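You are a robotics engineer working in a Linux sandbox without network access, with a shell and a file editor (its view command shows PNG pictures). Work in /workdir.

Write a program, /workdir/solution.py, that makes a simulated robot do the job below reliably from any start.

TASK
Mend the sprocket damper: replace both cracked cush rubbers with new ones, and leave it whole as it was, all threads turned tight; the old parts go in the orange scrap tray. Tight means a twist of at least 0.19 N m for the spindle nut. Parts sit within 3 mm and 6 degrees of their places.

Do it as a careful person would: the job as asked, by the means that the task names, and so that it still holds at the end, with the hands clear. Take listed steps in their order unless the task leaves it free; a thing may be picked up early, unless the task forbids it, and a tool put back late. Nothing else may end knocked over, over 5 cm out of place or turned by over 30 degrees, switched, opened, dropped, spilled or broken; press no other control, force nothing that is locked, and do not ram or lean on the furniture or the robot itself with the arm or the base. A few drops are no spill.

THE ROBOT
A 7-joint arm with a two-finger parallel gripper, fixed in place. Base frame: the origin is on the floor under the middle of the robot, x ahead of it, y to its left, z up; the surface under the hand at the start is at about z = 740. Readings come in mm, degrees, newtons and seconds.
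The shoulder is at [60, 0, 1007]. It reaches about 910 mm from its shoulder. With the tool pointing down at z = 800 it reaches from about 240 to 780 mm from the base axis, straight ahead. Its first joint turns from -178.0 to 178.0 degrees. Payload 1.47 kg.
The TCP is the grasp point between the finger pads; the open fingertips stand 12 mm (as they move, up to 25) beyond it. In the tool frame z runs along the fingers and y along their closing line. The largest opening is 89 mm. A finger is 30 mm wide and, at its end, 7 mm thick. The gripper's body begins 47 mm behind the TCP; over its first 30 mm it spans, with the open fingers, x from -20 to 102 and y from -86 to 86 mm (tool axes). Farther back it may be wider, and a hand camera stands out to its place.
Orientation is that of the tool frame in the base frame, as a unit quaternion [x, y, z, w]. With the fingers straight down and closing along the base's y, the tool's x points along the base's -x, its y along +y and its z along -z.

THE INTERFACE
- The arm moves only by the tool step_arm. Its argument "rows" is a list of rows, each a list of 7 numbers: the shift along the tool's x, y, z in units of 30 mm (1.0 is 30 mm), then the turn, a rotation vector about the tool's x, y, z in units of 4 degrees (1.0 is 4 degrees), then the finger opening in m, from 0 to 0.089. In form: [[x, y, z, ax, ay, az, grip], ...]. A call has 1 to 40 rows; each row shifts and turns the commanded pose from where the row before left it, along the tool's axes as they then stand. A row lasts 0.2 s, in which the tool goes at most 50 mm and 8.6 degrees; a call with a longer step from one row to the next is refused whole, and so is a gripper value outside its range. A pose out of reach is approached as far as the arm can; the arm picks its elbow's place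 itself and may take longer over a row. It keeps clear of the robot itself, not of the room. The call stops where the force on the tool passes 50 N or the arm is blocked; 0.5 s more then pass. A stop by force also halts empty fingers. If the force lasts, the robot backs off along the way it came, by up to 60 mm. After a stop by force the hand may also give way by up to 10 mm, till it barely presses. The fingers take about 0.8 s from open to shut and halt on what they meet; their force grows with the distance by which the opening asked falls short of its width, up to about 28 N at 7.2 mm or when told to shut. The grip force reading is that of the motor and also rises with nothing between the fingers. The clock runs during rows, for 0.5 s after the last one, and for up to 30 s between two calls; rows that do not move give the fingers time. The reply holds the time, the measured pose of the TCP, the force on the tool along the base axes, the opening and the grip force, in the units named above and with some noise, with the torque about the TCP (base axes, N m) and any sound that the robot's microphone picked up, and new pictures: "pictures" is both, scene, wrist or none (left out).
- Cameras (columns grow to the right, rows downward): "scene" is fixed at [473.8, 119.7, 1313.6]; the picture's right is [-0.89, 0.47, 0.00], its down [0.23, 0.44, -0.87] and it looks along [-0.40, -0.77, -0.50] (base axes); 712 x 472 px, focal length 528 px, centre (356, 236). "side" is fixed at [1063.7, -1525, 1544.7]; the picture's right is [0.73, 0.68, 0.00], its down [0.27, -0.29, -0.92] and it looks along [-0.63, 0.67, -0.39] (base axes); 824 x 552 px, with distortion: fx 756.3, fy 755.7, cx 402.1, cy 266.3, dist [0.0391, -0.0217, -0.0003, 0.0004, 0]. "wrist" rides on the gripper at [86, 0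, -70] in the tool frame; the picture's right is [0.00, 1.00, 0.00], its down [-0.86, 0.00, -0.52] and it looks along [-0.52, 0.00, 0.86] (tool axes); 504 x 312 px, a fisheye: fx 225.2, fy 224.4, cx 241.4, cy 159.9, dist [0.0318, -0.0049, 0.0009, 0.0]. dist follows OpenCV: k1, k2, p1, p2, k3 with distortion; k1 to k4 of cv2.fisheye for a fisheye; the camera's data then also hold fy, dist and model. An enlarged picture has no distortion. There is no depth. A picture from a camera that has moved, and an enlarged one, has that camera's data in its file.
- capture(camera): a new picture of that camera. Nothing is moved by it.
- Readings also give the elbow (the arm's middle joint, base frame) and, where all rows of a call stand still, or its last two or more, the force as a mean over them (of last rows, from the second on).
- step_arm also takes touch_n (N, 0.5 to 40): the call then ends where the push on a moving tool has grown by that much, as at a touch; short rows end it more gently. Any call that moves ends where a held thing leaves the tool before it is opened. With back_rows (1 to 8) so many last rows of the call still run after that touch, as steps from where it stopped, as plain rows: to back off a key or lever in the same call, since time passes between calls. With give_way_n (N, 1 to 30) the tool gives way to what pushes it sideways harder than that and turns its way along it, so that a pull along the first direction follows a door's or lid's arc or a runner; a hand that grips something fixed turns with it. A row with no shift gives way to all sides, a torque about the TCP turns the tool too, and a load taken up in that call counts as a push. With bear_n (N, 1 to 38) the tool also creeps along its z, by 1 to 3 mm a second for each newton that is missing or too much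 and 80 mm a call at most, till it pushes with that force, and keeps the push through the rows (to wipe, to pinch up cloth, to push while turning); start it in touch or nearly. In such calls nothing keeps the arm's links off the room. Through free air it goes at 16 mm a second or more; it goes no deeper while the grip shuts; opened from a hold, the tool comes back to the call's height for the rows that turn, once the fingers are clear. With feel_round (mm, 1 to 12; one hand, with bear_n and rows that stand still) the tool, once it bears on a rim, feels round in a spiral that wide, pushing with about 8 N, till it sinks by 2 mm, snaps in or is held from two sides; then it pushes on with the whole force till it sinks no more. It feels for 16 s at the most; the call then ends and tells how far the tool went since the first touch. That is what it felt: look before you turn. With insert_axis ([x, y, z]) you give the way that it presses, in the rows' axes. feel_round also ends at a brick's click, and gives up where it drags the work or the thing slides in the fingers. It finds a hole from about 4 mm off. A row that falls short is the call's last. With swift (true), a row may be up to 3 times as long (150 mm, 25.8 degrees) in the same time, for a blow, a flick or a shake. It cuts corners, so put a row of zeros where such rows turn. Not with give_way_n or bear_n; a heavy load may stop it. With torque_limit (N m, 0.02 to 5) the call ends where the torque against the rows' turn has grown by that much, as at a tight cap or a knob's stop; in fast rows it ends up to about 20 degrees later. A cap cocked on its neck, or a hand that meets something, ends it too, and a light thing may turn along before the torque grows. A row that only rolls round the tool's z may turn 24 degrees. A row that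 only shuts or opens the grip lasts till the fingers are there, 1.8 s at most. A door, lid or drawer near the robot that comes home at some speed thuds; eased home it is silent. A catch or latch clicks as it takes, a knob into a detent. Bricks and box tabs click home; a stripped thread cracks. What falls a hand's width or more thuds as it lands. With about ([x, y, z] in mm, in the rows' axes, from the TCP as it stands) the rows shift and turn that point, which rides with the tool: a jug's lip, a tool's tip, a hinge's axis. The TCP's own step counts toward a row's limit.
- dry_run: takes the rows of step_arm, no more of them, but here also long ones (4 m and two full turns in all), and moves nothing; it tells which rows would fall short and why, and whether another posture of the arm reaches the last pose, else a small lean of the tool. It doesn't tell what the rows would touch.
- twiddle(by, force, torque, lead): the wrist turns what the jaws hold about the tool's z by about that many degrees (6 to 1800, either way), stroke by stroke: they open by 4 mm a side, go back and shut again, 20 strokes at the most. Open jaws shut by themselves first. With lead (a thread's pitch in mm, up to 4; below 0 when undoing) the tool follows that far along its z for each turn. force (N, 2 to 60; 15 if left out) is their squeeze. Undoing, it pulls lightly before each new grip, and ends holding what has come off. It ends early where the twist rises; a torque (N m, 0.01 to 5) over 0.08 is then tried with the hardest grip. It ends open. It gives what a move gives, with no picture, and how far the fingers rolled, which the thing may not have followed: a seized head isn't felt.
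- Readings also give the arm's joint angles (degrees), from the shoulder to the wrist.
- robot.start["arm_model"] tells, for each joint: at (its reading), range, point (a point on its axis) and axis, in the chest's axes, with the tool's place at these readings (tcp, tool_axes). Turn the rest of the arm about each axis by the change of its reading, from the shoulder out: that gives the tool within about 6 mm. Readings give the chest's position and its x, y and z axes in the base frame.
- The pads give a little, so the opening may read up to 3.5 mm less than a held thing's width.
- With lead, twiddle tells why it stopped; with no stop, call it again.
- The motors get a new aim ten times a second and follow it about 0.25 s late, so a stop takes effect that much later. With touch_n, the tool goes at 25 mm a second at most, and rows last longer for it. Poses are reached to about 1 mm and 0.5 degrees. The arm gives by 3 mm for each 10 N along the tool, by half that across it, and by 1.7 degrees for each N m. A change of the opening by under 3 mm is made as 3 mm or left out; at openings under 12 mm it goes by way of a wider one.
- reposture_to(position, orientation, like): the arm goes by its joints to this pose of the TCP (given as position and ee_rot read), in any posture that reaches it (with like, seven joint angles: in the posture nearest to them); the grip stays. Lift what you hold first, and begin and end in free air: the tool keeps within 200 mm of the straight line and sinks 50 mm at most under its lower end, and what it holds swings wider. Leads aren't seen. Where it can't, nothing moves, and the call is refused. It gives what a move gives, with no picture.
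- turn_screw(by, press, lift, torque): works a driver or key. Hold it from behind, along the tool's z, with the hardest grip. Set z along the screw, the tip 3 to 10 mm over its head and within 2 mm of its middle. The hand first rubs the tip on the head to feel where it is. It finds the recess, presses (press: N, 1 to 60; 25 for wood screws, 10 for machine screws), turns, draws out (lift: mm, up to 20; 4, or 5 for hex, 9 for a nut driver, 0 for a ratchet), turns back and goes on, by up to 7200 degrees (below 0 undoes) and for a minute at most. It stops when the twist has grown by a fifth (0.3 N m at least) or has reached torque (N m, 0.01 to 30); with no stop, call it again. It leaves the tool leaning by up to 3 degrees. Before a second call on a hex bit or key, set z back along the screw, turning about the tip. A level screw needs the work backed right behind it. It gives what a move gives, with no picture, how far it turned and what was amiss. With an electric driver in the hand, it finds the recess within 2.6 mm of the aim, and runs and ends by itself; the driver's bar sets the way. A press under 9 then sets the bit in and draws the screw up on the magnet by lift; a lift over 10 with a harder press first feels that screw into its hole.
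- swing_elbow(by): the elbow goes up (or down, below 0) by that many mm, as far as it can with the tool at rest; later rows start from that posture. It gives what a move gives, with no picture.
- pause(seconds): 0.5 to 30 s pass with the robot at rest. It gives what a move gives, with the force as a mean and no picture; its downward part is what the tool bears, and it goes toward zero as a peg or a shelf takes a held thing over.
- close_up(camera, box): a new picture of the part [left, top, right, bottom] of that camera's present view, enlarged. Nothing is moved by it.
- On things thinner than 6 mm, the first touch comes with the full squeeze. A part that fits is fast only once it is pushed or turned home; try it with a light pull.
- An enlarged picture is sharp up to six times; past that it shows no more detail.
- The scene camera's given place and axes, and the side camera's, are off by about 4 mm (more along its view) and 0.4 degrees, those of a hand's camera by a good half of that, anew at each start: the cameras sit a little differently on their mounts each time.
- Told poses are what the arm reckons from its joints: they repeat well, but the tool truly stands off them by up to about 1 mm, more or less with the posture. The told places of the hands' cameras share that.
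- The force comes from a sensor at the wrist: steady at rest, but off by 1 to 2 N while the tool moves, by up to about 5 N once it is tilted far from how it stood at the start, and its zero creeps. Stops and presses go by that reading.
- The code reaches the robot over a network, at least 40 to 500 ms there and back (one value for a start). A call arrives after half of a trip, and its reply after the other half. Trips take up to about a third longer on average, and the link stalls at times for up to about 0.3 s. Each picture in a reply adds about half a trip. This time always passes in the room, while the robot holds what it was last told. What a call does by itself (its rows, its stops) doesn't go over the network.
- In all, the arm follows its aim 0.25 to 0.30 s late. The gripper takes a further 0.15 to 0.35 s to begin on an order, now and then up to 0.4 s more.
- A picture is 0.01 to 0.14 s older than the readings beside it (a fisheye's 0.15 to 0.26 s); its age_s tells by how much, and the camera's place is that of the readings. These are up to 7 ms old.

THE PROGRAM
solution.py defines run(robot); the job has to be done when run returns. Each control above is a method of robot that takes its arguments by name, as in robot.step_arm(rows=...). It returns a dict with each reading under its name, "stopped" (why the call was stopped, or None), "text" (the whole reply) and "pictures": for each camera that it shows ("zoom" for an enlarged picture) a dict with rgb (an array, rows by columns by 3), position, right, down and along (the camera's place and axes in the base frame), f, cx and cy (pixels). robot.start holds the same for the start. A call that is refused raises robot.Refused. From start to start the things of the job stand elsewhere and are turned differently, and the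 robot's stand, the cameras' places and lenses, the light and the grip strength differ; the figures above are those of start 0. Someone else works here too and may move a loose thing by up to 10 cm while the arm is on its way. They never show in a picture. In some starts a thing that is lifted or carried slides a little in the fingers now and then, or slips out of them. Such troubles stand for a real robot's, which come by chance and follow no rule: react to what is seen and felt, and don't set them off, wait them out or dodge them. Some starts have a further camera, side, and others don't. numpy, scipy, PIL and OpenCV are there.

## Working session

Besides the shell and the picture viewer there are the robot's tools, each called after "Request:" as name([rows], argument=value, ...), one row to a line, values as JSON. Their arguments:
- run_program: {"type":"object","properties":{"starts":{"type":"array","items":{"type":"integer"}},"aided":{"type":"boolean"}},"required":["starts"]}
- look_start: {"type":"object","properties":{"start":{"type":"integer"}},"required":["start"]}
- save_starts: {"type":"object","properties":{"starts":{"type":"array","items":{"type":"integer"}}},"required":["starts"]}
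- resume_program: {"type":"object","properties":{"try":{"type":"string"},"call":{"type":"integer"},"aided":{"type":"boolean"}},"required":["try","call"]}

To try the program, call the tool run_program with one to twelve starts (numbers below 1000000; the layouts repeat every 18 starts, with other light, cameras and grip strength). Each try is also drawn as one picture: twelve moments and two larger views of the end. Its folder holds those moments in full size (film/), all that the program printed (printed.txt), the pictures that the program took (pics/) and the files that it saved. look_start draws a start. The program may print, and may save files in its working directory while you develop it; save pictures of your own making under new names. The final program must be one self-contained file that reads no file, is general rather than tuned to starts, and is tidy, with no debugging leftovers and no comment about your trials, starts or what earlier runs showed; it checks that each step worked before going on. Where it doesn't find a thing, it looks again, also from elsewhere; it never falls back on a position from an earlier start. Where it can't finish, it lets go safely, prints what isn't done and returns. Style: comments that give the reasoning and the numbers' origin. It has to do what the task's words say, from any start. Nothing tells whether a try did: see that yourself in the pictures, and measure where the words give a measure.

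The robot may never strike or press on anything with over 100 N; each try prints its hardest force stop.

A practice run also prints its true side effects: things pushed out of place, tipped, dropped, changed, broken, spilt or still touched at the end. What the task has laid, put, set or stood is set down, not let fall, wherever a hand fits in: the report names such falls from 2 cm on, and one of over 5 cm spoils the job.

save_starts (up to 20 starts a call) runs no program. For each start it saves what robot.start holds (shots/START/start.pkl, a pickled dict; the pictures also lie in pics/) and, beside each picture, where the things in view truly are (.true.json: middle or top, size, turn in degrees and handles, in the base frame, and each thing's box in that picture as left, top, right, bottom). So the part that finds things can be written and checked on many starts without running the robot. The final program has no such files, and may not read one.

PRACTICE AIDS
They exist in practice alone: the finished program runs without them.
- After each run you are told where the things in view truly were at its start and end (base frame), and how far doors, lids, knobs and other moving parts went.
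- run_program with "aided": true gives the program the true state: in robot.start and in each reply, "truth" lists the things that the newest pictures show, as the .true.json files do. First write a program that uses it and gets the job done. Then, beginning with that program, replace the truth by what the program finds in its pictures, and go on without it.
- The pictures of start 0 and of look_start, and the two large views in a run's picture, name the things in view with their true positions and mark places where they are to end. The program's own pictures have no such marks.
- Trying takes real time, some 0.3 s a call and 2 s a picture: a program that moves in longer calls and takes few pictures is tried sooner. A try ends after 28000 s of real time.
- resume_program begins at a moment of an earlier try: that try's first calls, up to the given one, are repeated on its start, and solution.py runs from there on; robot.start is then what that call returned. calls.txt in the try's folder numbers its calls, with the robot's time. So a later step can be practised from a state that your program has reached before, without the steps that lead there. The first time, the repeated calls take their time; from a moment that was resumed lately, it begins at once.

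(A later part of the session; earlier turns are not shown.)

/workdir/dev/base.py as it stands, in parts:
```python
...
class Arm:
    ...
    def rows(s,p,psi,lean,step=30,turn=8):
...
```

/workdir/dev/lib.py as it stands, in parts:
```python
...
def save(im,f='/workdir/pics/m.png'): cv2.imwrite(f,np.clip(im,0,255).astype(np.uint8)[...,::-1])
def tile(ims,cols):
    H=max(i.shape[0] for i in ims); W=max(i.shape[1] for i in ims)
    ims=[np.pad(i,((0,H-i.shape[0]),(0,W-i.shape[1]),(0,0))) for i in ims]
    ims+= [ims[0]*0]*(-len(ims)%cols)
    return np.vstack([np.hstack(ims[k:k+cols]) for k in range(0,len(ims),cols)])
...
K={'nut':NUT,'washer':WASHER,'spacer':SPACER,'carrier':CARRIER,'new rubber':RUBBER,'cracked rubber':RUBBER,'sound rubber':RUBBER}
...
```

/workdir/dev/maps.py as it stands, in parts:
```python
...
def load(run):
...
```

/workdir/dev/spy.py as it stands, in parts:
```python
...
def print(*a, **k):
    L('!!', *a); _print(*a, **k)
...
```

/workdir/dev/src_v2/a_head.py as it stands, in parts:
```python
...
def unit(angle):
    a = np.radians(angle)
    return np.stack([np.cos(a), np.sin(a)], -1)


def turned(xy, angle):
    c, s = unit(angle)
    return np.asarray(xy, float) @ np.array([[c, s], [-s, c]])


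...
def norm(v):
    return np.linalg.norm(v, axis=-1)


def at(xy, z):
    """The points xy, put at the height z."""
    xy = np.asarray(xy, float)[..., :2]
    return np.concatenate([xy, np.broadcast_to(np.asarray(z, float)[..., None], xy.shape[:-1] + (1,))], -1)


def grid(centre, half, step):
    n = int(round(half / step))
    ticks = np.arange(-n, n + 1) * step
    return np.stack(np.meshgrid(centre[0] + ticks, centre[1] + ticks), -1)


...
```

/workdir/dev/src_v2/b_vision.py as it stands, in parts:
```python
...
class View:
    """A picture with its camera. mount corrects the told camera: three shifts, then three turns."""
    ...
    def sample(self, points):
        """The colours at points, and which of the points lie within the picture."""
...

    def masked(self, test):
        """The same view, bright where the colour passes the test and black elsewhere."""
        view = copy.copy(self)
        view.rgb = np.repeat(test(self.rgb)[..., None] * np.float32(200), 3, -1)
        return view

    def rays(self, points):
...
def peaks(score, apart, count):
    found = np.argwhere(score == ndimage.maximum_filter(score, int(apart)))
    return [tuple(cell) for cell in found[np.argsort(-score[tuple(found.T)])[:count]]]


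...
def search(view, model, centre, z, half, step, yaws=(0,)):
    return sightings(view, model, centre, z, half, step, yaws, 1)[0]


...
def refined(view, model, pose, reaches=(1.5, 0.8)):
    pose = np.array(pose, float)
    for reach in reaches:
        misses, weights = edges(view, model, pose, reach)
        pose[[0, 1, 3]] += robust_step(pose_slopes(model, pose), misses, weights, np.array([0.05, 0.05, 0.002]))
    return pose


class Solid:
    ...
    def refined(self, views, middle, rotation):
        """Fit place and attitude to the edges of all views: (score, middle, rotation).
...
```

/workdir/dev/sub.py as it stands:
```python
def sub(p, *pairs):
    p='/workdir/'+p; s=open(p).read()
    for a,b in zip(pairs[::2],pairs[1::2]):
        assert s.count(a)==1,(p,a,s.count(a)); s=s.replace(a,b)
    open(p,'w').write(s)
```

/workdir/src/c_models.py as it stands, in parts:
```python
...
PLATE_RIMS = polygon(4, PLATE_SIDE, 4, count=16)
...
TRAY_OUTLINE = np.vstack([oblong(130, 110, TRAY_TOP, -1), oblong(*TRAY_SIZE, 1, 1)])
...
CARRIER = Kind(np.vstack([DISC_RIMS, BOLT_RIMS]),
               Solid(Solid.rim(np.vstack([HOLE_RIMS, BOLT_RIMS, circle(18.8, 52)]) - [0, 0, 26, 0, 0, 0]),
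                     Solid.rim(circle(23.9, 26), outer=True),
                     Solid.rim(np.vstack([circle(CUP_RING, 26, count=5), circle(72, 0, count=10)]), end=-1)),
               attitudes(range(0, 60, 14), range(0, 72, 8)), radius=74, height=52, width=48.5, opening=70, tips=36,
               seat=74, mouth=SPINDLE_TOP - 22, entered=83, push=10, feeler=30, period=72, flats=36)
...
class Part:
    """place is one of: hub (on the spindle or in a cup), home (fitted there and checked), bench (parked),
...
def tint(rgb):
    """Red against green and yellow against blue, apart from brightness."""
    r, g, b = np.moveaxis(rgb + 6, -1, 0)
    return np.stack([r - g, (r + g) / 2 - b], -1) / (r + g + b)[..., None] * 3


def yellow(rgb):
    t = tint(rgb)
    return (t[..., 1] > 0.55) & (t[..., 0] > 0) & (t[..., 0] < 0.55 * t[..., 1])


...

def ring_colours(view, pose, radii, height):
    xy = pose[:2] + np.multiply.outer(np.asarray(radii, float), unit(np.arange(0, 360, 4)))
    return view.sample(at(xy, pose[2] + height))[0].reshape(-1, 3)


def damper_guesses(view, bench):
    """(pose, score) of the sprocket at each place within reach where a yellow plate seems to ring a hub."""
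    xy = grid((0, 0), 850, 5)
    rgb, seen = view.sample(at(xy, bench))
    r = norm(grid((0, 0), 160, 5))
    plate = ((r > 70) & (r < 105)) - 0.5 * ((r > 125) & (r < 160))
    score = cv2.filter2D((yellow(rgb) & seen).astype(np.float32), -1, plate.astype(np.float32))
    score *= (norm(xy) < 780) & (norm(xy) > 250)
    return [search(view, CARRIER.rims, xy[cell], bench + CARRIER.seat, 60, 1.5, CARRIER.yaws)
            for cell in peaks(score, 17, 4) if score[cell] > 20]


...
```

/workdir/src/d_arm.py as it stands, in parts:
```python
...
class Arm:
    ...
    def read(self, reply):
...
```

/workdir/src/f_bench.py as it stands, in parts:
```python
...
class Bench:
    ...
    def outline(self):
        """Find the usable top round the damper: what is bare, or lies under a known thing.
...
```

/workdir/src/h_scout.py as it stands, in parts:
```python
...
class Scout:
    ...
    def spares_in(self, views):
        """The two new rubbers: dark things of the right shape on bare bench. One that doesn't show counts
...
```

View /workdir/pics/m.png

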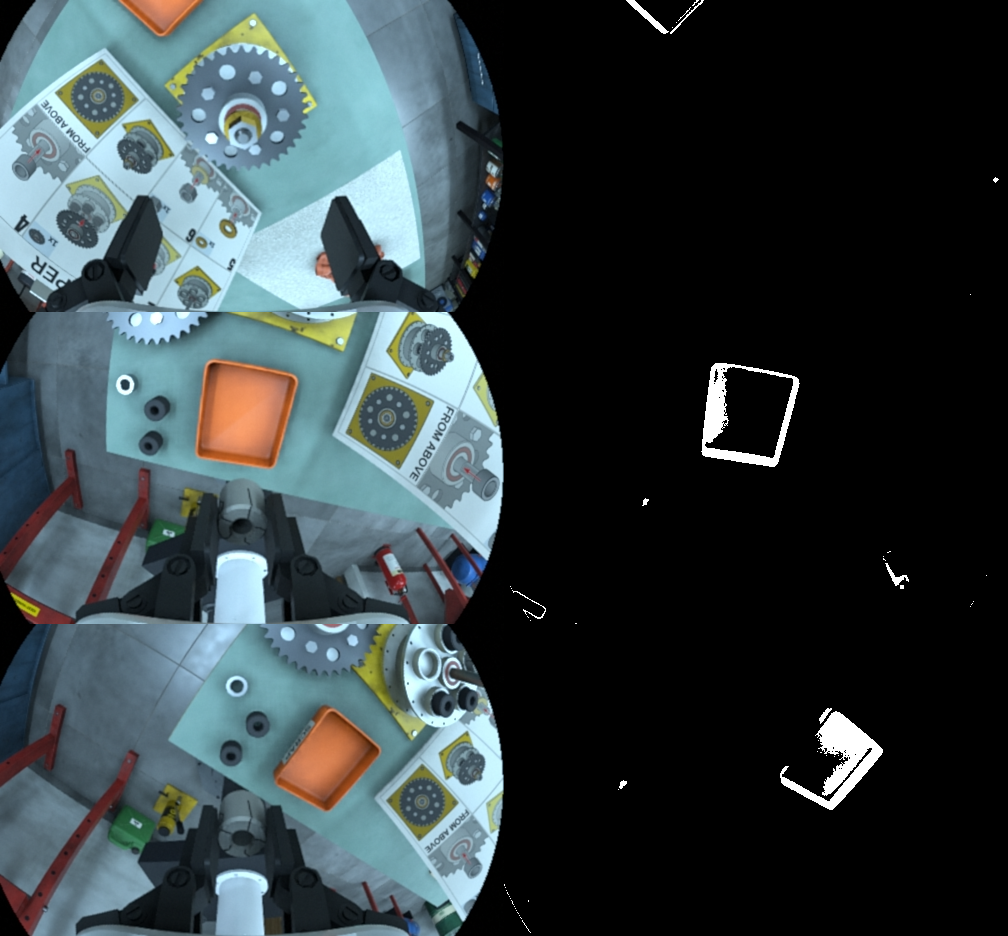

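```bash
cd /workdir && ls shots | tr '\n' ' '; ls runs | wc -l; cat > dev/r4.py <<'EOF'
exec(open('/workdir/dev/lib.py').read())
import re
seen=set()
for log in sorted(glob.glob('/workdir/runs/*/log.txt')):
    run=log.split('/')[-2]; s=int(run.split('start')[1])
    line=[l for l in open(log) if 'SURVEY' in l]
    if not line or s in seen: continue
    m=re.search(r'z ([\d.]+) mount \[(.*?)\] hub \[(.*?)\].*tray \[(.*?)\]',line[0])
    if not m: continue
    z=float(m[1]); mount,hub,tray=(np.array(m[k].split(),float) for k in (2,3,4))
    views=[]
    for f in sorted(glob.glob(f'/workdir/runs/{run}/pics/*_wrist.png'))[1:5]:
        p=json.load(open(f[:-3]+'json')); p['rgb']=cv2.imread(f)[...,::-1]; views.append(View(p,mount))
    if len(views)<4: continue
    seen.add(s)
    plate=max((search(v,PLATE_RIMS,hub,z,3,1,np.arange(0,90,1.5)) for v in views),key=lambda s:s[1])[0]
    def col(pts):
        c=np.vstack([rgb[ok] for rgb,ok in (v.sample(pts) for v in views)]); return c
    T=col(at(tray[:2]+turned(grid((0,0),30,6).reshape(-1,2),tray[3]),z+15))
    P=col(at(hub+turned(np.array([(x,y) for x in(-78,-66,66,78) for y in (-78,-66,66,78) if abs(x)!=abs(y)]),plate[3]),z+9))
    B=col(at(hub+150*unit(np.arange(0,360,10)),z))
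    f=lambda c:'%s %s'%(np.median(c,0).round().astype(int),np.median(tint(c),0))
    P=P[tint(P)[:,1]>np.percentile(tint(P)[:,1],50)]
    print(s,'T',f(T),'| P',f(P),'| B',np.median(tint(B),0))
EOF
python dev/r4.py
```

```text
0 1 10 100 11 12 13 14 15 16 17 2 3 4 5 6 7 8 9 97
6 T [192  87  43] [0.94 0.85] | P [142 116  39] [0.25 0.82] | B [-0.11  0.09]
2 T [163  78  44] [0.85 0.75] | P [114  95  30] [0.22 0.83] | B [-0.14  0.03]
12 T [163  78  42] [0.87 0.79] | P [120  99  36] [0.23 0.82] | B [-0.14  0.04]
8 T [219  88  32] [1.1  1.01] | P [187 145  50] [0.33 0.82] | B [-0.03  0.16]
3 T [219 107  59] [0.84 0.76] | P [167 144  54] [0.17 0.81] | B [-0.16 -0.  ]
10 T [221 102  49] [0.93 0.88] | P [148 126  58] [0.18 0.54] | B [-0.11  0.09]
4 T [166  75  35] [0.95 0.87] | P [114  97  42] [0.22 0.76] | B [-0.13  0.06]
100 T [160  68  27] [1.   0.91] | P [117  94  31] [0.24 0.76] | B [-0.1   0.08]
101 T [177  78  37] [0.94 0.87] | P [134 107  36] [0.25 0.88] | B [-0.11  0.1 ]
102 T [193  87  45] [0.93 0.83] | P [137 109  44] [0.25 0.76] | B [-0.1   0.07]
103 T [146  63  27] [0.98 0.91] | P [117  96  34] [0.23 0.83] | B [-0.12  0.06]
104 T [183  82  36] [0.96 0.91] | P [130 109  41] [0.2 0.8] | B [-0.14  0.04]
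105 T [203  92  39] [0.96 0.93] | P [154 130  43] [0.21 0.85] | B [-0.13  0.07]
106 T [219  99  46] [0.94 0.88] | P [171 139  44] [0.24 0.87] | B [-0.12  0.1 ]
107 T [233 120  72] [0.76 0.7 ] | P [175 149  62] [0.17 0.75] | B [-0.15  0.02]
108 T [173  81  42] [0.89 0.81] | P [131 108  40] [0.22 0.86] | B [-0.14  0.06]
109 T [174  82  42] [0.87 0.82] | P [136 125  61] [0.11 0.6 ] | B [-0.2  -0.09]
110 T [186  89  53] [0.82 0.72] | P [128 106  37] [0.23 0.84] | B [-0.12  0.06]
111 T [213  99  53] [0.85 0.78] | P [166 143  57] [0.2  0.77] | B [-0.14  0.02]
112 T [240 113  60] [0.88 0.8 ] | P [173 147  67] [0.2  0.67] | B [-0.13  0.02]
113 T [158  67  26] [1.01 0.97] | P [131 109  35] [0.24 0.87] | B [-0.12  0.11]
114 T [221 102  50] [0.89 0.83] | P [179 150  55] [0.21 0.81] | B [-0.15  0.05]
115 T [179  75  28] [1.04 0.99] | P [150 122  42] [0.24 0.85] | B [-0.11  0.08]
116 T [175  75  31] [1.   0.93] | P [143 118  42] [0.24 0.83] | B [-0.12  0.07]
117 T [241 114  52] [0.89 0.87] | P [178 151  51] [0.2  0.85] | B [-0.15  0.06]
7 T [185  78  28] [1.04 1.  ] | P [163 134  43] [0.24 0.84] | B [-0.11  0.09]
118 T [171  77  39] [0.92 0.83] | P [123 103  38] [0.21 0.81] | B [-0.14 -0.  ]
119 T [174  79  36] [0.92 0.87] | P [132 108  39] [0.22 0.84] | B [-0.14  0.08]
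120 T [245 147  92] [0.58 0.59] | P [182 193  94] [-0.08  0.58] | B [-0.33 -0.22]
121 T [159  68  29] [0.99 0.92] | P [133 108  35] [0.23 0.83] | B [-0.12  0.04]
122 T [206  89  37] [1.   0.95] | P [146 120  50] [0.23 0.73] | B [-0.1   0.08]
123 T [202  95  41] [0.9  0.89] | P [159 143  53] [0.14 0.78] | B [-0.18 -0.01]
124 T [193  84  35] [0.98 0.93] | P [150 120  36] [0.27 0.9 ] | B [-0.1   0.14]
125 T [203  95  53] [0.88 0.79] | P [145 117  43] [0.24 0.8 ] | B [-0.11  0.09]
126 T [177  85  48] [0.84 0.72] | P [119  99  38] [0.21 0.79] | B [-0.13  0.01]
```

Request:
save_starts(starts=[500,501,502,503,504,505,506,507,508,509,510,511,512,513,514,515,516,517,518,519])

```text
shots/500: start.pkl, pics/000_scene.true.json, pics/000_wrist.true.json, pics/000_side.true.json
shots/501: start.pkl, pics/000_scene.true.json, pics/000_wrist.true.json, pics/000_side.true.json
shots/502: start.pkl, pics/000_scene.true.json, pics/000_wrist.true.json, pics/000_side.true.json
shots/503: start.pkl, pics/000_scene.true.json, pics/000_wrist.true.json, pics/000_side.true.json
shots/504: start.pkl, pics/000_scene.true.json, pics/000_wrist.true.json, pics/000_side.true.json
shots/505: start.pkl, pics/000_scene.true.json, pics/000_wrist.true.json, pics/000_side.true.json
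shots/506: start.pkl, pics/000_scene.true.json, pics/000_wrist.true.json, pics/000_side.true.json
shots/507: start.pkl, pics/000_scene.true.json, pics/000_wrist.true.json, pics/000_side.true.json
shots/508: start.pkl, pics/000_scene.true.json, pics/000_wrist.true.json, pics/000_side.true.json
shots/509: start.pkl, pics/000_scene.true.json, pics/000_wrist.true.json, pics/000_side.true.json
shots/510: start.pkl, pics/000_scene.true.json, pics/000_wrist.true.json, pics/000_side.true.json
shots/511: start.pkl, pics/000_scene.true.json, pics/000_wrist.true.json, pics/000_side.true.json
shots/512: start.pkl, pics/000_scene.true.json, pics/000_wrist.true.json, pics/000_side.true.json
shots/513: start.pkl, pics/000_scene.true.json, pics/000_wrist.true.json, pics/000_side.true.json
shots/514: start.pkl, pics/000_scene.true.json, pics/000_wrist.true.json, pics/000_side.true.json
shots/515: start.pkl, pics/000_scene.true.json, pics/000_wrist.true.json, pics/000_side.true.json
shots/516: start.pkl, pics/000_scene.true.json, pics/000_wrist.true.json, pics/000_side.true.json
shots/517: start.pkl, pics/000_scene.true.json, pics/000_wrist.true.json, pics/000_side.true.json
shots/518: start.pkl, pics/000_scene.true.json, pics/000_wrist.true.json, pics/000_side.true.json
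shots/519: start.pkl, pics/000_scene.true.json, pics/000_wrist.true.json, pics/000_side.true.json
```

Request:
save_starts(starts=[520,521,522,523,524,525,526,527,528,529,530,531,532,533,534,535,536,537,538,539])

```text
shots/520: start.pkl, pics/000_scene.true.json, pics/000_wrist.true.json, pics/000_side.true.json
shots/521: start.pkl, pics/000_scene.true.json, pics/000_wrist.true.json, pics/000_side.true.json
shots/522: start.pkl, pics/000_scene.true.json, pics/000_wrist.true.json, pics/000_side.true.json
shots/523: start.pkl, pics/000_scene.true.json, pics/000_wrist.true.json, pics/000_side.true.json
shots/524: start.pkl, pics/000_scene.true.json, pics/000_wrist.true.json, pics/000_side.true.json
shots/525: start.pkl, pics/000_scene.true.json, pics/000_wrist.true.json, pics/000_side.true.json
shots/526: start.pkl, pics/000_scene.true.json, pics/000_wrist.true.json, pics/000_side.true.json
shots/527: start.pkl, pics/000_scene.true.json, pics/000_wrist.true.json, pics/000_side.true.json
shots/528: start.pkl, pics/000_scene.true.json, pics/000_wrist.true.json, pics/000_side.true.json
shots/529: start.pkl, pics/000_scene.true.json, pics/000_wrist.true.json, pics/000_side.true.json
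shots/530: start.pkl, pics/000_scene.true.json, pics/000_wrist.true.json, pics/000_side.true.json
shots/531: start.pkl, pics/000_scene.true.json, pics/000_wrist.true.json, pics/000_side.true.json
shots/532: start.pkl, pics/000_scene.true.json, pics/000_wrist.true.json, pics/000_side.true.json
shots/533: start.pkl, pics/000_scene.true.json, pics/000_wrist.true.json, pics/000_side.true.json
shots/534: start.pkl, pics/000_scene.true.json, pics/000_wrist.true.json, pics/000_side.true.json
shots/535: start.pkl, pics/000_scene.true.json, pics/000_wrist.true.json, pics/000_side.true.json
shots/536: start.pkl, pics/000_scene.true.json, pics/000_wrist.true.json, pics/000_side.true.json
shots/537: start.pkl, pics/000_scene.true.json, pics/000_wrist.true.json, pics/000_side.true.json
shots/538: start.pkl, pics/000_scene.true.json, pics/000_wrist.true.json, pics/000_side.true.json
shots/539: start.pkl, pics/000_scene.true.json, pics/000_wrist.true.json, pics/000_side.true.json
```

Request:
save_starts(starts=[540,541,542,543,544,545,546,547,548,549,550,551,552,553,554,555,556,557,558,559])

```text
shots/540: start.pkl, pics/000_scene.true.json, pics/000_wrist.true.json, pics/000_side.true.json
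shots/541: start.pkl, pics/000_scene.true.json, pics/000_wrist.true.json, pics/000_side.true.json
shots/542: start.pkl, pics/000_scene.true.json, pics/000_wrist.true.json, pics/000_side.true.json
shots/543: start.pkl, pics/000_scene.true.json, pics/000_wrist.true.json, pics/000_side.true.json
shots/544: start.pkl, pics/000_scene.true.json, pics/000_wrist.true.json, pics/000_side.true.json
shots/545: start.pkl, pics/000_scene.true.json, pics/000_wrist.true.json, pics/000_side.true.json
shots/546: start.pkl, pics/000_scene.true.json, pics/000_wrist.true.json, pics/000_side.true.json
shots/547: start.pkl, pics/000_scene.true.json, pics/000_wrist.true.json, pics/000_side.true.json
shots/548: start.pkl, pics/000_scene.true.json, pics/000_wrist.true.json, pics/000_side.true.json
shots/549: start.pkl, pics/000_scene.true.json, pics/000_wrist.true.json, pics/000_side.true.json
shots/550: start.pkl, pics/000_scene.true.json, pics/000_wrist.true.json, pics/000_side.true.json
shots/551: start.pkl, pics/000_scene.true.json, pics/000_wrist.true.json, pics/000_side.true.json
shots/552: start.pkl, pics/000_scene.true.json, pics/000_wrist.true.json, pics/000_side.true.json
shots/553: start.pkl, pics/000_scene.true.json, pics/000_wrist.true.json, pics/000_side.true.json
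shots/554: start.pkl, pics/000_scene.true.json, pics/000_wrist.true.json, pics/000_side.true.json
shots/555: start.pkl, pics/000_scene.true.json, pics/000_wrist.true.json, pics/000_side.true.json
shots/556: start.pkl, pics/000_scene.true.json, pics/000_wrist.true.json, pics/000_side.true.json
shots/557: start.pkl, pics/000_scene.true.json, pics/000_wrist.true.json, pics/000_side.true.json
shots/558: start.pkl, pics/000_scene.true.json, pics/000_wrist.true.json, pics/000_side.true.json
shots/559: start.pkl, pics/000_scene.true.json, pics/000_wrist.true.json, pics/000_side.true.json
```

Request:
save_starts(starts=[560,561,562,563,564,565,566,567,568,569,570,571,572,573,574,575,576,577,578,579])

```text
shots/560: start.pkl, pics/000_scene.true.json, pics/000_wrist.true.json, pics/000_side.true.json
shots/561: start.pkl, pics/000_scene.true.json, pics/000_wrist.true.json, pics/000_side.true.json
shots/562: start.pkl, pics/000_scene.true.json, pics/000_wrist.true.json, pics/000_side.true.json
shots/563: start.pkl, pics/000_scene.true.json, pics/000_wrist.true.json, pics/000_side.true.json
shots/564: start.pkl, pics/000_scene.true.json, pics/000_wrist.true.json, pics/000_side.true.json
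shots/565: start.pkl, pics/000_scene.true.json, pics/000_wrist.true.json, pics/000_side.true.json
shots/566: start.pkl, pics/000_scene.true.json, pics/000_wrist.true.json, pics/000_side.true.json
shots/567: start.pkl, pics/000_scene.true.json, pics/000_wrist.true.json, pics/000_side.true.json
shots/568: start.pkl, pics/000_scene.true.json, pics/000_wrist.true.json, pics/000_side.true.json
shots/569: start.pkl, pics/000_scene.true.json, pics/000_wrist.true.json, pics/000_side.true.json
shots/570: start.pkl, pics/000_scene.true.json, pics/000_wrist.true.json, pics/000_side.true.json
shots/571: start.pkl, pics/000_scene.true.json, pics/000_wrist.true.json, pics/000_side.true.json
shots/572: start.pkl, pics/000_scene.true.json, pics/000_wrist.true.json, pics/000_side.true.json
shots/573: start.pkl, pics/000_scene.true.json, pics/000_wrist.true.json, pics/000_side.true.json
shots/574: start.pkl, pics/000_scene.true.json, pics/000_wrist.true.json, pics/000_side.true.json
shots/575: start.pkl, pics/000_scene.true.json, pics/000_wrist.true.json, pics/000_side.true.json
shots/576: start.pkl, pics/000_scene.true.json, pics/000_wrist.true.json, pics/000_side.true.json
shots/577: start.pkl, pics/000_scene.true.json, pics/000_wrist.true.json, pics/000_side.true.json
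shots/578: start.pkl, pics/000_scene.true.json, pics/000_wrist.true.json, pics/000_side.true.json
shots/579: start.pkl, pics/000_scene.true.json, pics/000_wrist.true.json, pics/000_side.true.json
```

```bash
cd /workdir && ls shots | wc -l && cat > dev/r5.py <<'EOF'
exec(open('/workdir/dev/lib.py').read())
ims=[];rows=[]
for s in range(500,580):
    r=pickle.load(open(f'/workdir/shots/{s}/start.pkl','rb'))
    w=np.asarray(r['pictures']['wrist']['rgb'],np.float32)
    body=w[-12:-3,225:260].reshape(-1,3)
    rows.append((s,np.median(tint(w[:,60:-60]).reshape(-1,2),0),np.median(w[:,60:-60]),np.median(tint(body),0),np.median(body)))
    im=cv2.resize(w,(126,78),interpolation=cv2.INTER_AREA); cv2.putText(im,str(s),(2,12),0,0.4,(255,255,0)); ims.append(im)
save(tile(ims,10))
a=np.array([[s,*t,m,*b,bm] for s,t,m,b,bm in rows])
for k,n in ((1,'t0'),(2,'t1'),(3,'median'),(4,'body t0'),(5,'body t1'),(6,'body')):
    o=a[np.argsort(a[:,k])]; print(n,' '.join('%d:%.2f'%(x[0],x[k]) for x in o[:5]),'... med %.2f ...'%np.median(a[:,k]),' '.join('%d:%.2f'%(x[0],x[k]) for x in o[-5:]))
EOF
python dev/r5.py
```

```text
99
t0 537:-0.11 515:-0.06 543:-0.05 538:-0.04 524:-0.04 ... med 0.01 ... 579:0.07 514:0.08 530:0.09 575:0.09 546:0.11
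t1 537:-0.07 515:-0.04 538:-0.01 565:0.00 524:0.00 ... med 0.07 ... 522:0.15 530:0.15 520:0.15 514:0.16 546:0.22
median 576:60.00 563:62.00 513:63.00 504:63.00 511:65.00 ... med 81.00 ... 578:106.00 557:108.00 519:111.00 522:118.00 526:131.00
body t0 552:-0.27 537:-0.17 507:-0.17 512:-0.16 521:-0.15 ... med 0.02 ... 560:0.25 542:0.31 558:0.32 522:0.39 519:0.59
body t1 552:-0.34 507:-0.14 537:-0.06 515:-0.01 574:0.00 ... med 0.10 ... 558:0.36 560:0.42 522:0.43 542:0.51 519:0.52
body 543:17.00 534:18.00 556:18.00 516:21.00 525:22.00 ... med 98.50 ... 578:166.00 526:171.00 517:175.00 523:178.00 535:185.00
```

View /workdir/pics/m.png

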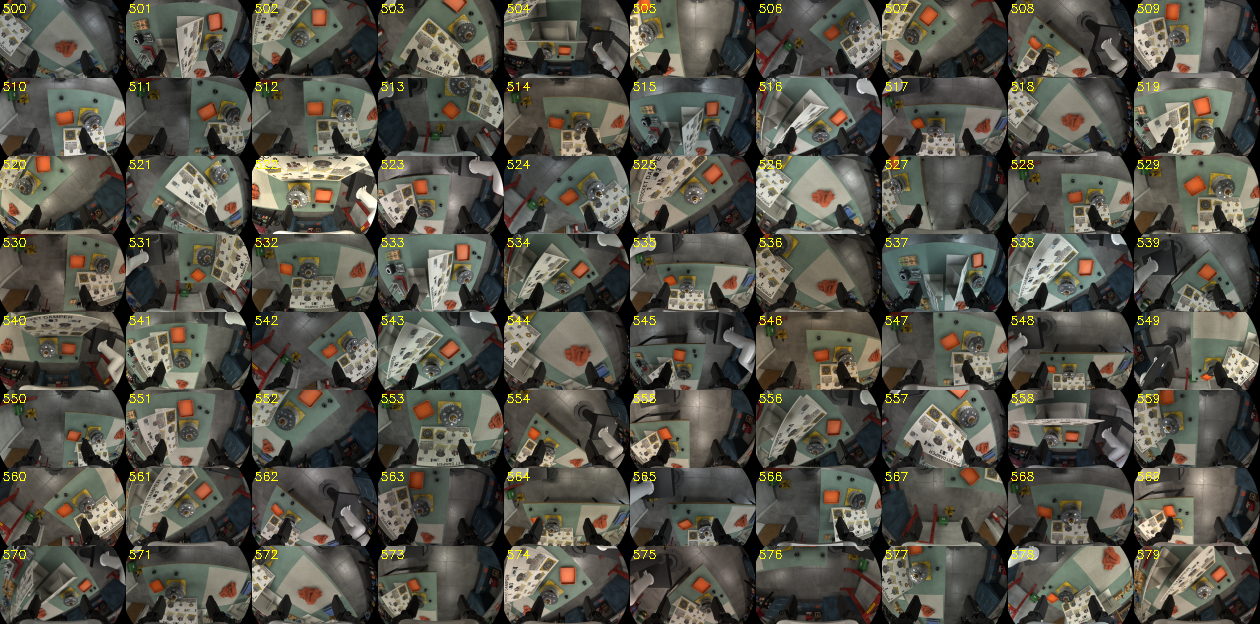

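```bash
cd /workdir && cat > dev/r6.py <<'EOF'
exec(open('/workdir/dev/lib.py').read())
ims=[cv2.imread(f)[...,::-1] for f in ('shots/522/pics/000_wrist.png','runs/036_start120/pics/000_wrist.png')]
save(tile(ims,2))
# colours of tray / plate / bench in every first picture, where they show
rows=[]
for s in list(range(500,580)):
    r=pickle.load(open(f'/workdir/shots/{s}/start.pkl','rb'))
    T=[t for f in glob.glob(f'/workdir/shots/{s}/pics/*.true.json') for t in (lambda j: j if isinstance(j,list) else j.get('things',[]))(json.load(open(f)))]
    car=[t for t in T if 'carrier' in t['name']]
    for cam,p in r['pictures'].items():
        v=View(p); t=tint(v.rgb); med=np.median(t.reshape(-1,2),0)
        rows.append((s,cam,med,np.percentile(v.rgb,50),(v.rgb.max(-1)>250).mean()))
for cam in ('scene','side','wrist'):
    R=[r for r in rows if r[1]==cam]
    for n,f in (('t0',lambda r:r[2][0]),('t1',lambda r:r[2][1]),('med',lambda r:r[3]),('clip',lambda r:r[4])):
        o=sorted(R,key=f); print(cam,n,' '.join('%d:%.2f'%(r[0],f(r)) for r in o[:3]),'...',' '.join('%d:%.2f'%(r[0],f(r)) for r in o[-3:]))
EOF
python dev/r6.py; python -c "
import json;print(json.dumps(json.load(open('/workdir/shots/522/pics/000_wrist.true.json')))[:600])"
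```

```text
scene t0 519:-0.08 538:-0.05 526:-0.04 ... 505:0.07 504:0.09 564:0.38
scene t1 519:-0.06 545:-0.01 510:0.00 ... 504:0.16 540:0.17 564:0.43
scene med 520:69.00 537:71.00 559:71.00 ... 579:116.00 501:119.00 507:192.00
scene clip 503:0.00 511:0.00 513:0.00 ... 562:0.03 564:0.07 507:0.28
side t0 516:-0.08 543:-0.05 510:-0.04 ... 514:0.07 563:0.07 546:0.09
side t1 516:-0.05 510:-0.03 506:0.00 ... 554:0.16 514:0.17 546:0.18
side med 520:60.00 513:62.00 545:66.00 ... 574:117.00 538:120.00 515:149.00
side clip 501:0.00 506:0.00 509:0.00 ... 522:0.03 573:0.06 515:0.10
wrist t0 537:-0.11 515:-0.06 543:-0.05 ... 530:0.08 575:0.09 546:0.11
wrist t1 537:-0.07 515:-0.03 538:-0.00 ... 530:0.15 514:0.16 546:0.22
wrist med 513:60.00 563:60.00 576:60.00 ... 578:104.00 522:118.00 526:124.00
wrist clip 500:0.00 501:0.00 502:0.00 ... 519:0.00 569:0.01 522:0.10
{"time_s": 0.0, "things": [{"name": "black cush rubber", "centre": [193.0, -469.0, 753.0], "size": [30.0, 30.0, 26.0], "yaw": -89.0, "tilt": 0, "foot_top_z": [740.0, 766.0], "box": [240, 192, 254, 209]}, {"name": "black cush rubber", "centre": [100.0, -606.0, 819.0], "size": [30.0, 30.0, 26.0], "yaw": 90.0, "tilt": 0, "foot_top_z": [806.0, 832.0]}, {"name": "black cush rubber", "centre": [205.0, -296.0, 753.0], "size": [30.0, 30.0, 26.0], "yaw": -70.0, "tilt": 0, "foot_top_z": [740.0, 766.0], "box": [313, 195, 329, 211]}, {"name": "black cush rubber", "centre": [51.0, -538.0, 819.0], "size": [
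```

View /workdir/pics/m.png

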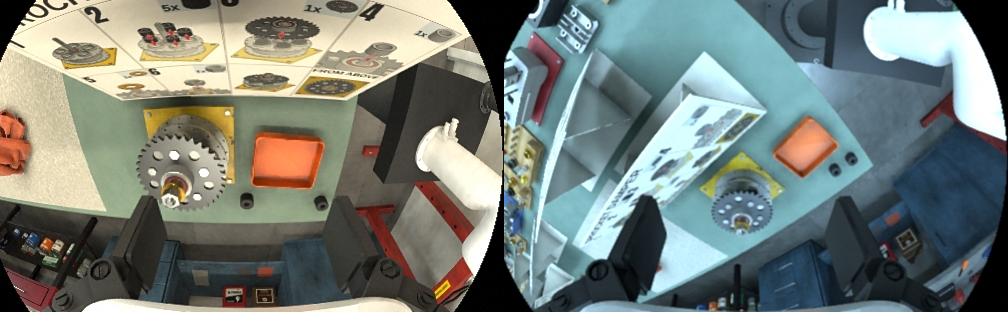

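```bash
cd /workdir && python - <<'EOF'
exec(open('/workdir/dev/lib.py').read())
ims=[cv2.resize(cv2.imread(f)[...,::-1],(534,354),interpolation=cv2.INTER_AREA) for f in ('shots/564/pics/000_scene.png','shots/507/pics/000_scene.png')]
save(tile(ims,2))
EOF
```

```text
(no output)
```

View /workdir/pics/m.png

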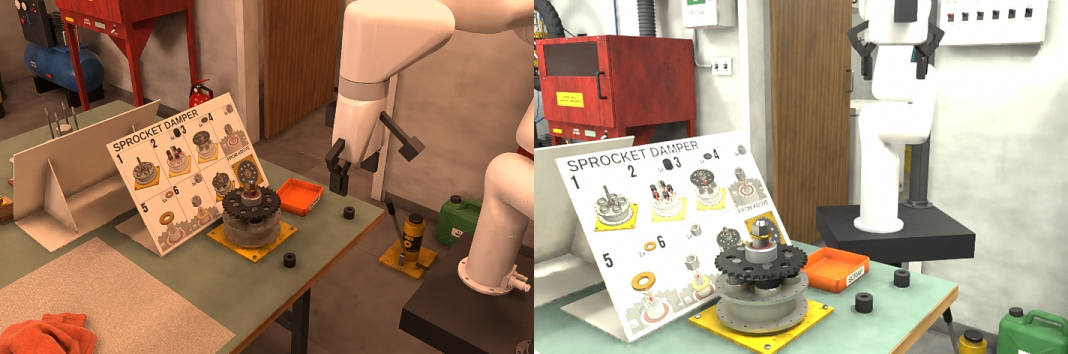

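```bash
cd /workdir && grep -n "yellow\|orange\|tint\|masked" src/*.py | grep -v '^src/c_models' ; python - <<'EOF'
exec(open('dev/sub.py').read())
s=open('src/c_models.py').read()
a=s.index('def yellow(rgb):'); b=s.index('def ring_colours')
s=s[:a]+'''def balanced(view):
    """The view without its camera's colour cast. Bench, floor and walls are all rather grey, so the
    colour that prevails in a wide picture is taken for grey."""
    rgb = view.rgb[::4, ::4].reshape(-1, 3)
    rgb = rgb[(rgb.min(1) > 12) & (rgb.max(1) < 250)]
    return view.showing(view.rgb / np.median(rgb / rgb.mean(1, keepdims=True), 0))


'''+s[b:]
a=s.index('def damper_guesses')
s=s[:a]+'''# The plate's tint is (0.3, 0.8) and the tray's (1.0, 0.8). Over-exposure pales them to about half of that.

def damper_guesses(view, bench):
    """(pose, score) of the sprocket at each place within reach where a yellow plate seems to ring a hub."""
    xy = grid((0, 0), 850, 5)
    rgb, seen = balanced(view).sample(at(xy, bench))
    red, yellow = tint(rgb).transpose(2, 0, 1)
    mask = seen & (yellow > 0.4) & (red > -0.2) & (red < 0.7 * yellow)
    r = norm(grid((0, 0), 160, 5))
    plate = ((r > 70) & (r < 105)) - 0.5 * ((r > 125) & (r < 160))
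    score = cv2.filter2D(mask.astype(np.float32), -1, plate.astype(np.float32))
    score *= (norm(xy) < 780) & (norm(xy) > 250)
    return [search(view, CARRIER.rims, xy[cell], bench + CARRIER.seat, 60, 1.5, CARRIER.yaws)
            for cell in peaks(score, 17, 4) if score[cell] > 20]


def tray_in(view, centre, bench, half):
    """(pose, score) of the orange patch of the tray's size; the outline tells it from an orange rag."""
    view, xy = balanced(view), grid(centre, half, 3)
    rgb, seen = view.sample(at(xy, bench + 25))
    red, yellow = tint(rgb).transpose(2, 0, 1)
    mask = (seen & (yellow > 0.3) & (red > 0.2) & (red > 0.45 * yellow)).astype(np.float32)
    share = cv2.blur(mask, (35, 35)) - cv2.blur(mask, (71, 71))
    found = [(None, 0)]
    for cell in peaks(share, 35, 3):
        if share[cell] > 0.25:
            # The outline is drawn a little over half way from grey to the patch's own redness.
            limit = 0.6 * np.median(red[(norm(xy - xy[cell]) < 45)])
            patch = view.showing(np.where(tint(view.rgb)[..., :1] > limit, [200] * 3, 0))
            pose, score = search(patch, TRAY_OUTLINE, xy[cell], bench, 36, 2, np.arange(0, 180, 3.0))
            found.append((refined(patch, TRAY_OUTLINE, pose, (3, 2)), score))
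    return max(found, key=lambda sighting: sighting[1])
'''
open('src/c_models.py','w').write(s)
sub('src/b_vision.py','''    def masked(self, test):
        """The same view, bright where the colour passes the test and black elsewhere."""
        view = copy.copy(self)
        view.rgb = np.repeat(test(self.rgb)[..., None] * np.float32(200), 3, -1)
        return view
''','''    def showing(self, rgb):
        """The same camera with another picture."""
        view = copy.copy(self)
        view.rgb = rgb.astype(np.float32)
        return view
''')
EOF
cat > dev/cast.py <<'EOF'
CASTS={'none':(1,1,1),'warm':(1.4,0.95,0.72),'cold':(0.75,1.05,1.3),'bright':(1.9,1.9,1.9),'dark':(.45,.45,.45),'brightwarm':(2.1,1.5,1.15),'brightcold':(1.3,1.75,2.1),'green':(0.85,1.25,0.9),'pink':(1.2,0.82,1.15)}
def cast(p,name): return {**p,'rgb':np.clip(np.asarray(p['rgb'],np.float32)*CASTS[name],0,255).astype(np.uint8)}
EOF
cat > dev/r7.py <<'EOF'
exec(open('/workdir/dev/lib.py').read()); exec(open('/workdir/dev/cast.py').read())
import re
from multiprocessing import Pool
def one(run):
    line=[l for l in open(f'/workdir/runs/{run}/log.txt') if 'SURVEY' in l][0]
    m=re.search(r'z ([\d.]+) mount \[(.*?)\] hub \[(.*?)\].*tray \[(.*?)\]',line)
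    z=float(m[1]); mount,hub,tray=(np.array(m[k].split(),float) for k in (2,3,4))
    P=[]
    for f in sorted(glob.glob(f'/workdir/runs/{run}/pics/*_wrist.png'))[1:6]:
        p=json.load(open(f[:-3]+'json')); p['rgb']=cv2.imread(f)[...,::-1]; P.append(p)
    out=[]; ref=None
    for c in (['none'] if '120' in run else CASTS):
        a=tray_in(View(cast(P[4],c),mount),tray[:2],z,250)
        if ref is None: ref=a[0]
        b=max((tray_in(View(cast(p,c),mount),hub,z,420) for p in P[:4]),key=lambda s:s[1])
        e=lambda r:'%.2f/%-3s'%(r[1],'--' if r[0] is None else '%.0f'%norm((r[0]-ref)[:2]))
        out.append(e(a)+e(b))
    return run[-3:]+' '+'|'.join(out)
runs=[r.split('/')[-1] for r in sorted(glob.glob('/workdir/runs/03[36]_start*'))]
print(list(CASTS))
with Pool(2) as p:
    for l in p.imap(one,runs): print(l,flush=True)
EOF
OMP_NUM_THREADS=1 python dev/r7.py
```

```text
src/b_vision.py:47:    def masked(self, test):
src/f_bench.py:16:        tints = np.vstack([tint(rgb)[near & seen] for rgb, seen in plans])
src/f_bench.py:17:        self.tint = np.median(tints, 0)
src/f_bench.py:19:            self.tint = np.median(tints[norm(tints - self.tint) < 0.1], 0)
src/f_bench.py:24:        return norm(tint(rgb) - self.tint) < 0.085
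['none', 'warm', 'cold', 'bright', 'dark', 'brightwarm', 'brightcold', 'green', 'pink']
100 0.98/0  0.91/4  |0.98/0  0.92/3  |0.97/0  0.91/1  |0.98/0  0.92/3  |0.97/0  0.92/4  |0.98/1  0.90/3  |0.98/0  0.90/3  |0.98/0  0.91/3  |0.98/0  0.92/4  
109 0.99/0  0.96/4  |0.99/1  0.96/4  |0.98/0  0.96/1  |0.99/1  0.95/2  |0.99/0  0.95/2  |0.98/0  0.94/3  |0.98/1  0.97/1  |0.99/0  0.96/4  |0.98/0  0.95/1  
110 0.99/0  0.90/5  |0.99/0  0.90/4  |0.99/0  0.91/2  |0.99/0  0.94/6  |0.99/0  0.90/2  |0.98/1  0.93/4  |0.99/0  0.93/4  |0.99/1  0.90/5  |0.99/0  0.90/5  
111 0.98/0  0.89/5  |0.98/1  0.90/4  |0.98/0  0.89/5  |0.97/2  0.90/0  |0.98/0  0.89/3  |0.93/1  0.89/1  |0.98/1  0.92/4  |0.98/0  0.89/5  |0.98/0  0.89/4  
112 0.84/0  0.97/3  |0.84/1  0.98/2  |0.84/0  0.97/3  |0.81/1  0.90/4  |0.84/0  0.97/2  |0.83/3  0.91/4  |0.84/1  0.97/4  |0.84/0  0.97/3  |0.84/0  0.97/2  
113 0.97/0  0.97/1  |0.97/0  0.97/3  |0.97/0  0.97/1  |0.98/1  0.97/2  |0.97/0  0.97/2  |0.98/2  0.95/0  |0.97/0  0.97/1  |0.98/0  0.97/3  |0.97/0  0.97/3  
114 0.97/0  0.98/1  |0.97/0  0.97/1  |0.97/0  0.98/2  |0.96/0  0.95/3  |0.97/0  0.98/3  |0.00/-- 0.90/7  |0.97/1  0.97/2  |0.97/0  0.98/1  |0.97/0  0.98/1  
115 0.97/0  0.96/2  |0.97/0  0.96/2  |0.97/0  0.96/2  |0.97/1  0.96/2  |0.97/0  0.96/2  |0.95/0  0.94/2  |0.97/0  0.97/2  |0.97/0  0.96/2  |0.97/0  0.96/2  
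116 0.98/0  0.95/0  |0.98/1  0.95/4  |0.98/0  0.95/1  |0.97/2  0.96/3  |0.98/0  0.95/1  |0.94/2  0.95/3  |0.98/1  0.96/4  |0.98/0  0.95/1  |0.98/0  0.96/1  
117 0.98/0  0.67/5  |0.98/0  0.73/3  |0.98/0  0.67/5  |0.97/1  0.69/5  |0.98/0  0.67/5  |0.95/1  0.28/276|0.98/0  0.77/4  |0.98/0  0.67/5  |0.98/0  0.71/4  
118 0.97/0  0.94/1  |0.98/0  0.94/1  |0.98/0  0.94/1  |0.98/0  0.92/0  |0.97/0  0.94/1  |0.98/0  0.89/0  |0.98/0  0.96/1  |0.98/0  0.94/1  |0.97/0  0.94/1  
119 0.97/0  0.91/6  |0.97/2  0.91/6  |0.97/2  0.90/6  |0.97/1  0.92/3  |0.97/0  0.91/6  |0.95/1  0.90/4  |0.97/1  0.90/5  |0.97/0  0.91/6  |0.97/0  0.91/6  
120 0.97/0  0.94/3  
121 0.97/0  0.96/1  |0.97/0  0.96/4  |0.97/0  0.96/4  |0.96/1  0.96/3  |0.98/0  0.97/4  |0.97/1  0.96/4  |0.97/0  0.97/3  |0.97/0  0.96/4  |0.97/0  0.96/4  
122 0.83/0  0.95/4  |0.83/1  0.96/4  |0.83/0  0.95/4  |0.82/1  0.95/5  |0.83/0  0.94/4  |0.79/1  0.94/5  |0.83/1  0.97/4  |0.83/0  0.95/4  |0.83/0  0.95/4  
123 0.97/0  0.91/4  |0.95/0  0.91/1  |0.97/0  0.91/4  |0.94/1  0.89/3  |0.97/1  0.92/2  |0.92/2  0.87/4  |0.97/1  0.94/2  |0.97/0  0.91/4  |0.97/1  0.91/4  
124 0.98/0  0.88/3  |0.98/0  0.89/1  |0.98/0  0.88/3  |0.98/1  0.89/2  |0.98/0  0.88/1  |0.98/2  0.88/3  |0.98/2  0.90/3  |0.98/0  0.89/3  |0.98/0  0.89/1  
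125 0.98/0  0.97/1  |0.98/0  0.97/2  |0.99/0  0.97/4  |0.98/0  0.97/3  |0.98/0  0.97/2  |0.97/1  0.96/2  |0.99/0  0.98/3  |0.98/0  0.97/2  |0.99/0  0.97/3  
126 0.98/0  0.90/3  |0.98/0  0.91/3  |0.98/0  0.90/3  |0.97/0  0.91/2  |0.98/0  0.89/2  |0.97/0  0.89/3  |0.98/0  0.90/2  |0.98/0  0.91/3  |0.98/0  0.91/3  
```

```bash
cd /workdir && python - <<'EOF'
exec(open('dev/sub.py').read())
sub('src/c_models.py','''    colour that prevails in a wide picture is taken for grey."""''','''    colour that prevails in a wide picture is taken for grey. What is over-exposed stays the brightest."""''',
'''    return view.showing(view.rgb / np.median(rgb / rgb.mean(1, keepdims=True), 0))
''','''    cast = np.median(rgb / rgb.mean(1, keepdims=True), 0)
    return view.showing(view.rgb / np.where(view.rgb < 250, cast, cast.min()))
''')
EOF
sed -i "s#runs=\[r.split.*#runs=['033_start114','033_start117','033_start111','036_start120','036_start123']#" dev/r7.py; OMP_NUM_THREADS=1 python dev/r7.py
cat > dev/r8.py <<'EOF'
exec(open('/workdir/dev/lib.py').read()); exec(open('/workdir/dev/cast.py').read())
from multiprocessing import Pool
def one(s):
    r=pickle.load(open(f'/workdir/shots/{s}/start.pkl','rb'))
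    T=[t for f in glob.glob(f'/workdir/shots/{s}/pics/*.true.json') for t in json.load(open(f))['things']]
    hub=np.array([t for t in T if 'carrier' in t['name']][0]['centre'][:2])
    G={cam:damper_guesses(View(p),740.) for cam,p in r['pictures'].items()}
    def best(G): 
        g=sorted(G,key=lambda g:-g[1])[:2]
        ok=[x[1] for x in g if norm(x[0][:2]-hub)<45 and x[1]>=0.28]
        return '%.2f'%ok[0] if ok else ' -- '
    return s,best(sum(G.values(),[])),best(G['scene']+G['wrist']),[best(g) for g in G.values()]
with Pool(2) as p: R=p.map(one,range(500,580))
print('all fail',[r[0] for r in R if '-' in r[1]],'no side fail',[r[0] for r in R if '-' in r[2]])
print([sum('-' in r[3][k] for r in R) for k in range(3)]); print([r for r in R if r[0] in (507,564,522,515)])
print(sorted(r[1] for r in R)[:10])
EOF
OMP_NUM_THREADS=1 python dev/r8.py
```

```text
['none', 'warm', 'cold', 'bright', 'dark', 'brightwarm', 'brightcold', 'green', 'pink']
114 0.97/0  0.98/2  |0.97/1  0.97/1  |0.97/0  0.98/2  |0.96/0  0.96/3  |0.97/0  0.98/3  |0.97/1  0.91/5  |0.97/1  0.97/2  |0.97/0  0.98/1  |0.97/0  0.98/2  
117 0.98/0  0.67/5  |0.97/0  0.67/1  |0.98/0  0.67/5  |0.97/1  0.68/5  |0.98/0  0.67/5  |0.98/0  0.57/3  |0.98/0  0.77/4  |0.98/0  0.67/5  |0.98/0  0.67/5  
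111 0.98/0  0.89/5  |0.96/1  0.86/6  |0.98/0  0.89/5  |0.97/2  0.91/1  |0.98/0  0.89/3  |0.98/2  0.91/4  |0.98/1  0.92/4  |0.98/0  0.89/5  |0.98/0  0.89/2  
120 0.97/0  0.94/3  
123 0.97/0  0.91/4  |0.96/1  0.86/4  |0.97/2  0.91/4  |0.94/1  0.89/3  |0.97/1  0.92/2  |0.97/1  0.93/1  |0.97/1  0.94/2  |0.96/1  0.91/4  |0.96/1  0.91/4  
all fail [] no side fail []
[1, 12, 0]
[(507, '0.53', '0.51', ['0.46', '0.51', '0.53']), (515, '0.47', '0.47', ['0.47', ' -- ', '0.44']), (522, '0.55', '0.55', ['0.45', '0.55', '0.55']), (564, '0.54', '0.48', ['0.48', '0.43', '0.54'])]
['0.46', '0.46', '0.46', '0.47', '0.47', '0.47', '0.48', '0.49', '0.49', '0.50']
```

```bash
cd /workdir && cat > dev/r9.py <<'EOF'
exec(open('/workdir/dev/lib.py').read()); exec(open('/workdir/dev/cast.py').read())
import re
from multiprocessing import Pool
def one(run):
    line=[l for l in open(f'/workdir/runs/{run}/log.txt') if 'SURVEY' in l][0]
    m=re.search(r'z ([\d.]+) mount \[(.*?)\] hub \[(.*?)\].*tray \[(.*?)\]',line)
    z=float(m[1]); mount,hub,tray=(np.array(m[k].split(),float) for k in (2,3,4))
    sp=np.array([x.split(',') for x in re.findall(r'array\(\[(.*?)\]\)',line)],float)
    P=[]
    for f in sorted(glob.glob(f'/workdir/runs/{run}/pics/*_wrist.png'))[1:5]:
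        p=json.load(open(f[:-3]+'json')); p['rgb']=cv2.imread(f)[...,::-1]; P.append(p)
    plate=max((search(View(p,mount),PLATE_RIMS,hub,z,3,1,np.arange(0,90,1.5)) for p in P),key=lambda s:s[1])[0]
    out=[];ims=[]
    for c in ['none','warm','cold','bright','dark','brightwarm','brightcold']:
        views=[View(cast(p,c),mount) for p in P]
        b=Bench(views,plate,hub); b.tray=tray; s=Scout.__new__(Scout); s.bench=b
        spares=s.spares_in(views); n=sum(p.place=='bench' and norm(sp-p.pose[:2]).min()<6 for p in spares)
        b.parts=[Part(n_,K[n_],[*hub,z+K[n_].seat,0],'hub') for n_ in ('nut','washer','spacer','carrier')]+spares; b.outline()
        top=b.inside>0
        if c=='none': ref=top; back=b.back
        g=damper_guesses(views[0],z); g=[x[1] for x in g if norm(x[0][:2]-hub)<30]
        out.append('%d +%4d -%4d %s %.1f'%(n,(top&~ref).sum(),(ref&~top).sum(),'ok' if b.back@back>.9 else 'BACK',max(g+[0])))
        ims.append(np.repeat(top[...,None]*200.,3,2)[20:-20:2,20:-20:2])
    return run[-3:]+' '+'|'.join(out),ims
runs=[r.split('/')[-1] for r in sorted(glob.glob('/workdir/runs/03[36]_start*'))][::2]
ims=[]
with Pool(2) as p:
    for l,i in p.imap(one,runs): print(l,flush=True); ims+=i
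save(tile(ims,14))
EOF
OMP_NUM_THREADS=1 python dev/r9.py
```

```text
100 2 +   0 -   0 ok 0.7|2 + 680 -  79 ok 0.7|2 + 318 -  85 ok 0.7|2 +  61 -  30 ok 0.7|2 + 128 -   4 ok 0.7|2 +8538 -  41 ok 0.7|2 + 176 -  80 ok 0.7
110 2 +   0 -   0 ok 0.7|2 +  60 - 150 ok 0.7|2 + 138 -  26 ok 0.7|2 +  12 -  33 ok 0.7|2 +  76 -   0 ok 0.7|2 +12159 -  76 BACK 0.7|2 +  76 -  60 ok 0.7
112 2 +   0 -   0 ok 0.7|2 + 642 - 104 ok 0.7|2 + 208 -  11 ok 0.7|2 + 110 - 566 ok 0.7|2 +  56 -   0 ok 0.7|2 +5359 - 261 ok 0.7|2 +  54 - 690 ok 0.7
114 2 +   0 -   0 ok 0.7|2 +7756 -  62 ok 0.7|2 + 234 -  23 ok 0.7|2 +  28 -1529 ok 0.7|2 +  79 -   4 ok 0.7|2 +2213 - 502 ok 0.7|2 +  65 - 613 ok 0.7
116 2 +   0 -   0 ok 0.7|2 +  31 -  63 ok 0.7|2 + 295 -  54 ok 0.7|2 +  62 -  16 ok 0.7|2 + 119 -   2 ok 0.7|2 +2626 -  32 ok 0.7|2 +  77 -  51 ok 0.7
118 2 +   0 -   0 ok 0.7|2 + 301 - 145 ok 0.7|2 + 244 -  64 ok 0.7|2 +  27 -  27 ok 0.7|2 + 105 -   4 ok 0.7|2 +11105 -  43 ok 0.7|2 + 111 -  94 ok 0.7
120 2 +   0 -   0 ok 0.7|2 + 633 - 106 ok 0.7|2 + 158 - 124 ok 0.7|1 +5726 -1592 ok 0.4|2 +  41 -  15 ok 0.7|2 +6647 - 107 ok 0.5|2 +4704 -1346 ok 0.6
122 2 +   0 -   0 ok 0.7|2 +  28 - 114 ok 0.7|2 + 205 -  19 ok 0.7|2 + 118 -  17 ok 0.7|2 + 110 -   6 ok 0.7|2 +9789 -  56 BACK 0.7|2 +  91 -  36 ok 0.7
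124 2 +   0 -   0 ok 0.7|2 + 688 - 142 ok 0.7|2 + 219 -  30 ok 0.7|2 +  52 -  11 ok 0.5|2 +  99 -   4 ok 0.7|2 +11061 -  64 BACK 0.7|2 + 124 -  51 ok 0.7
126 2 +   0 -   0 ok 0.6|2 + 405 - 155 ok 0.6|2 + 183 -  57 ok 0.6|2 +  15 -  45 ok 0.6|2 +  66 -   1 ok 0.6|2 +9093 -  74 BACK 0.6|2 +  96 -  60 ok 0.6
```

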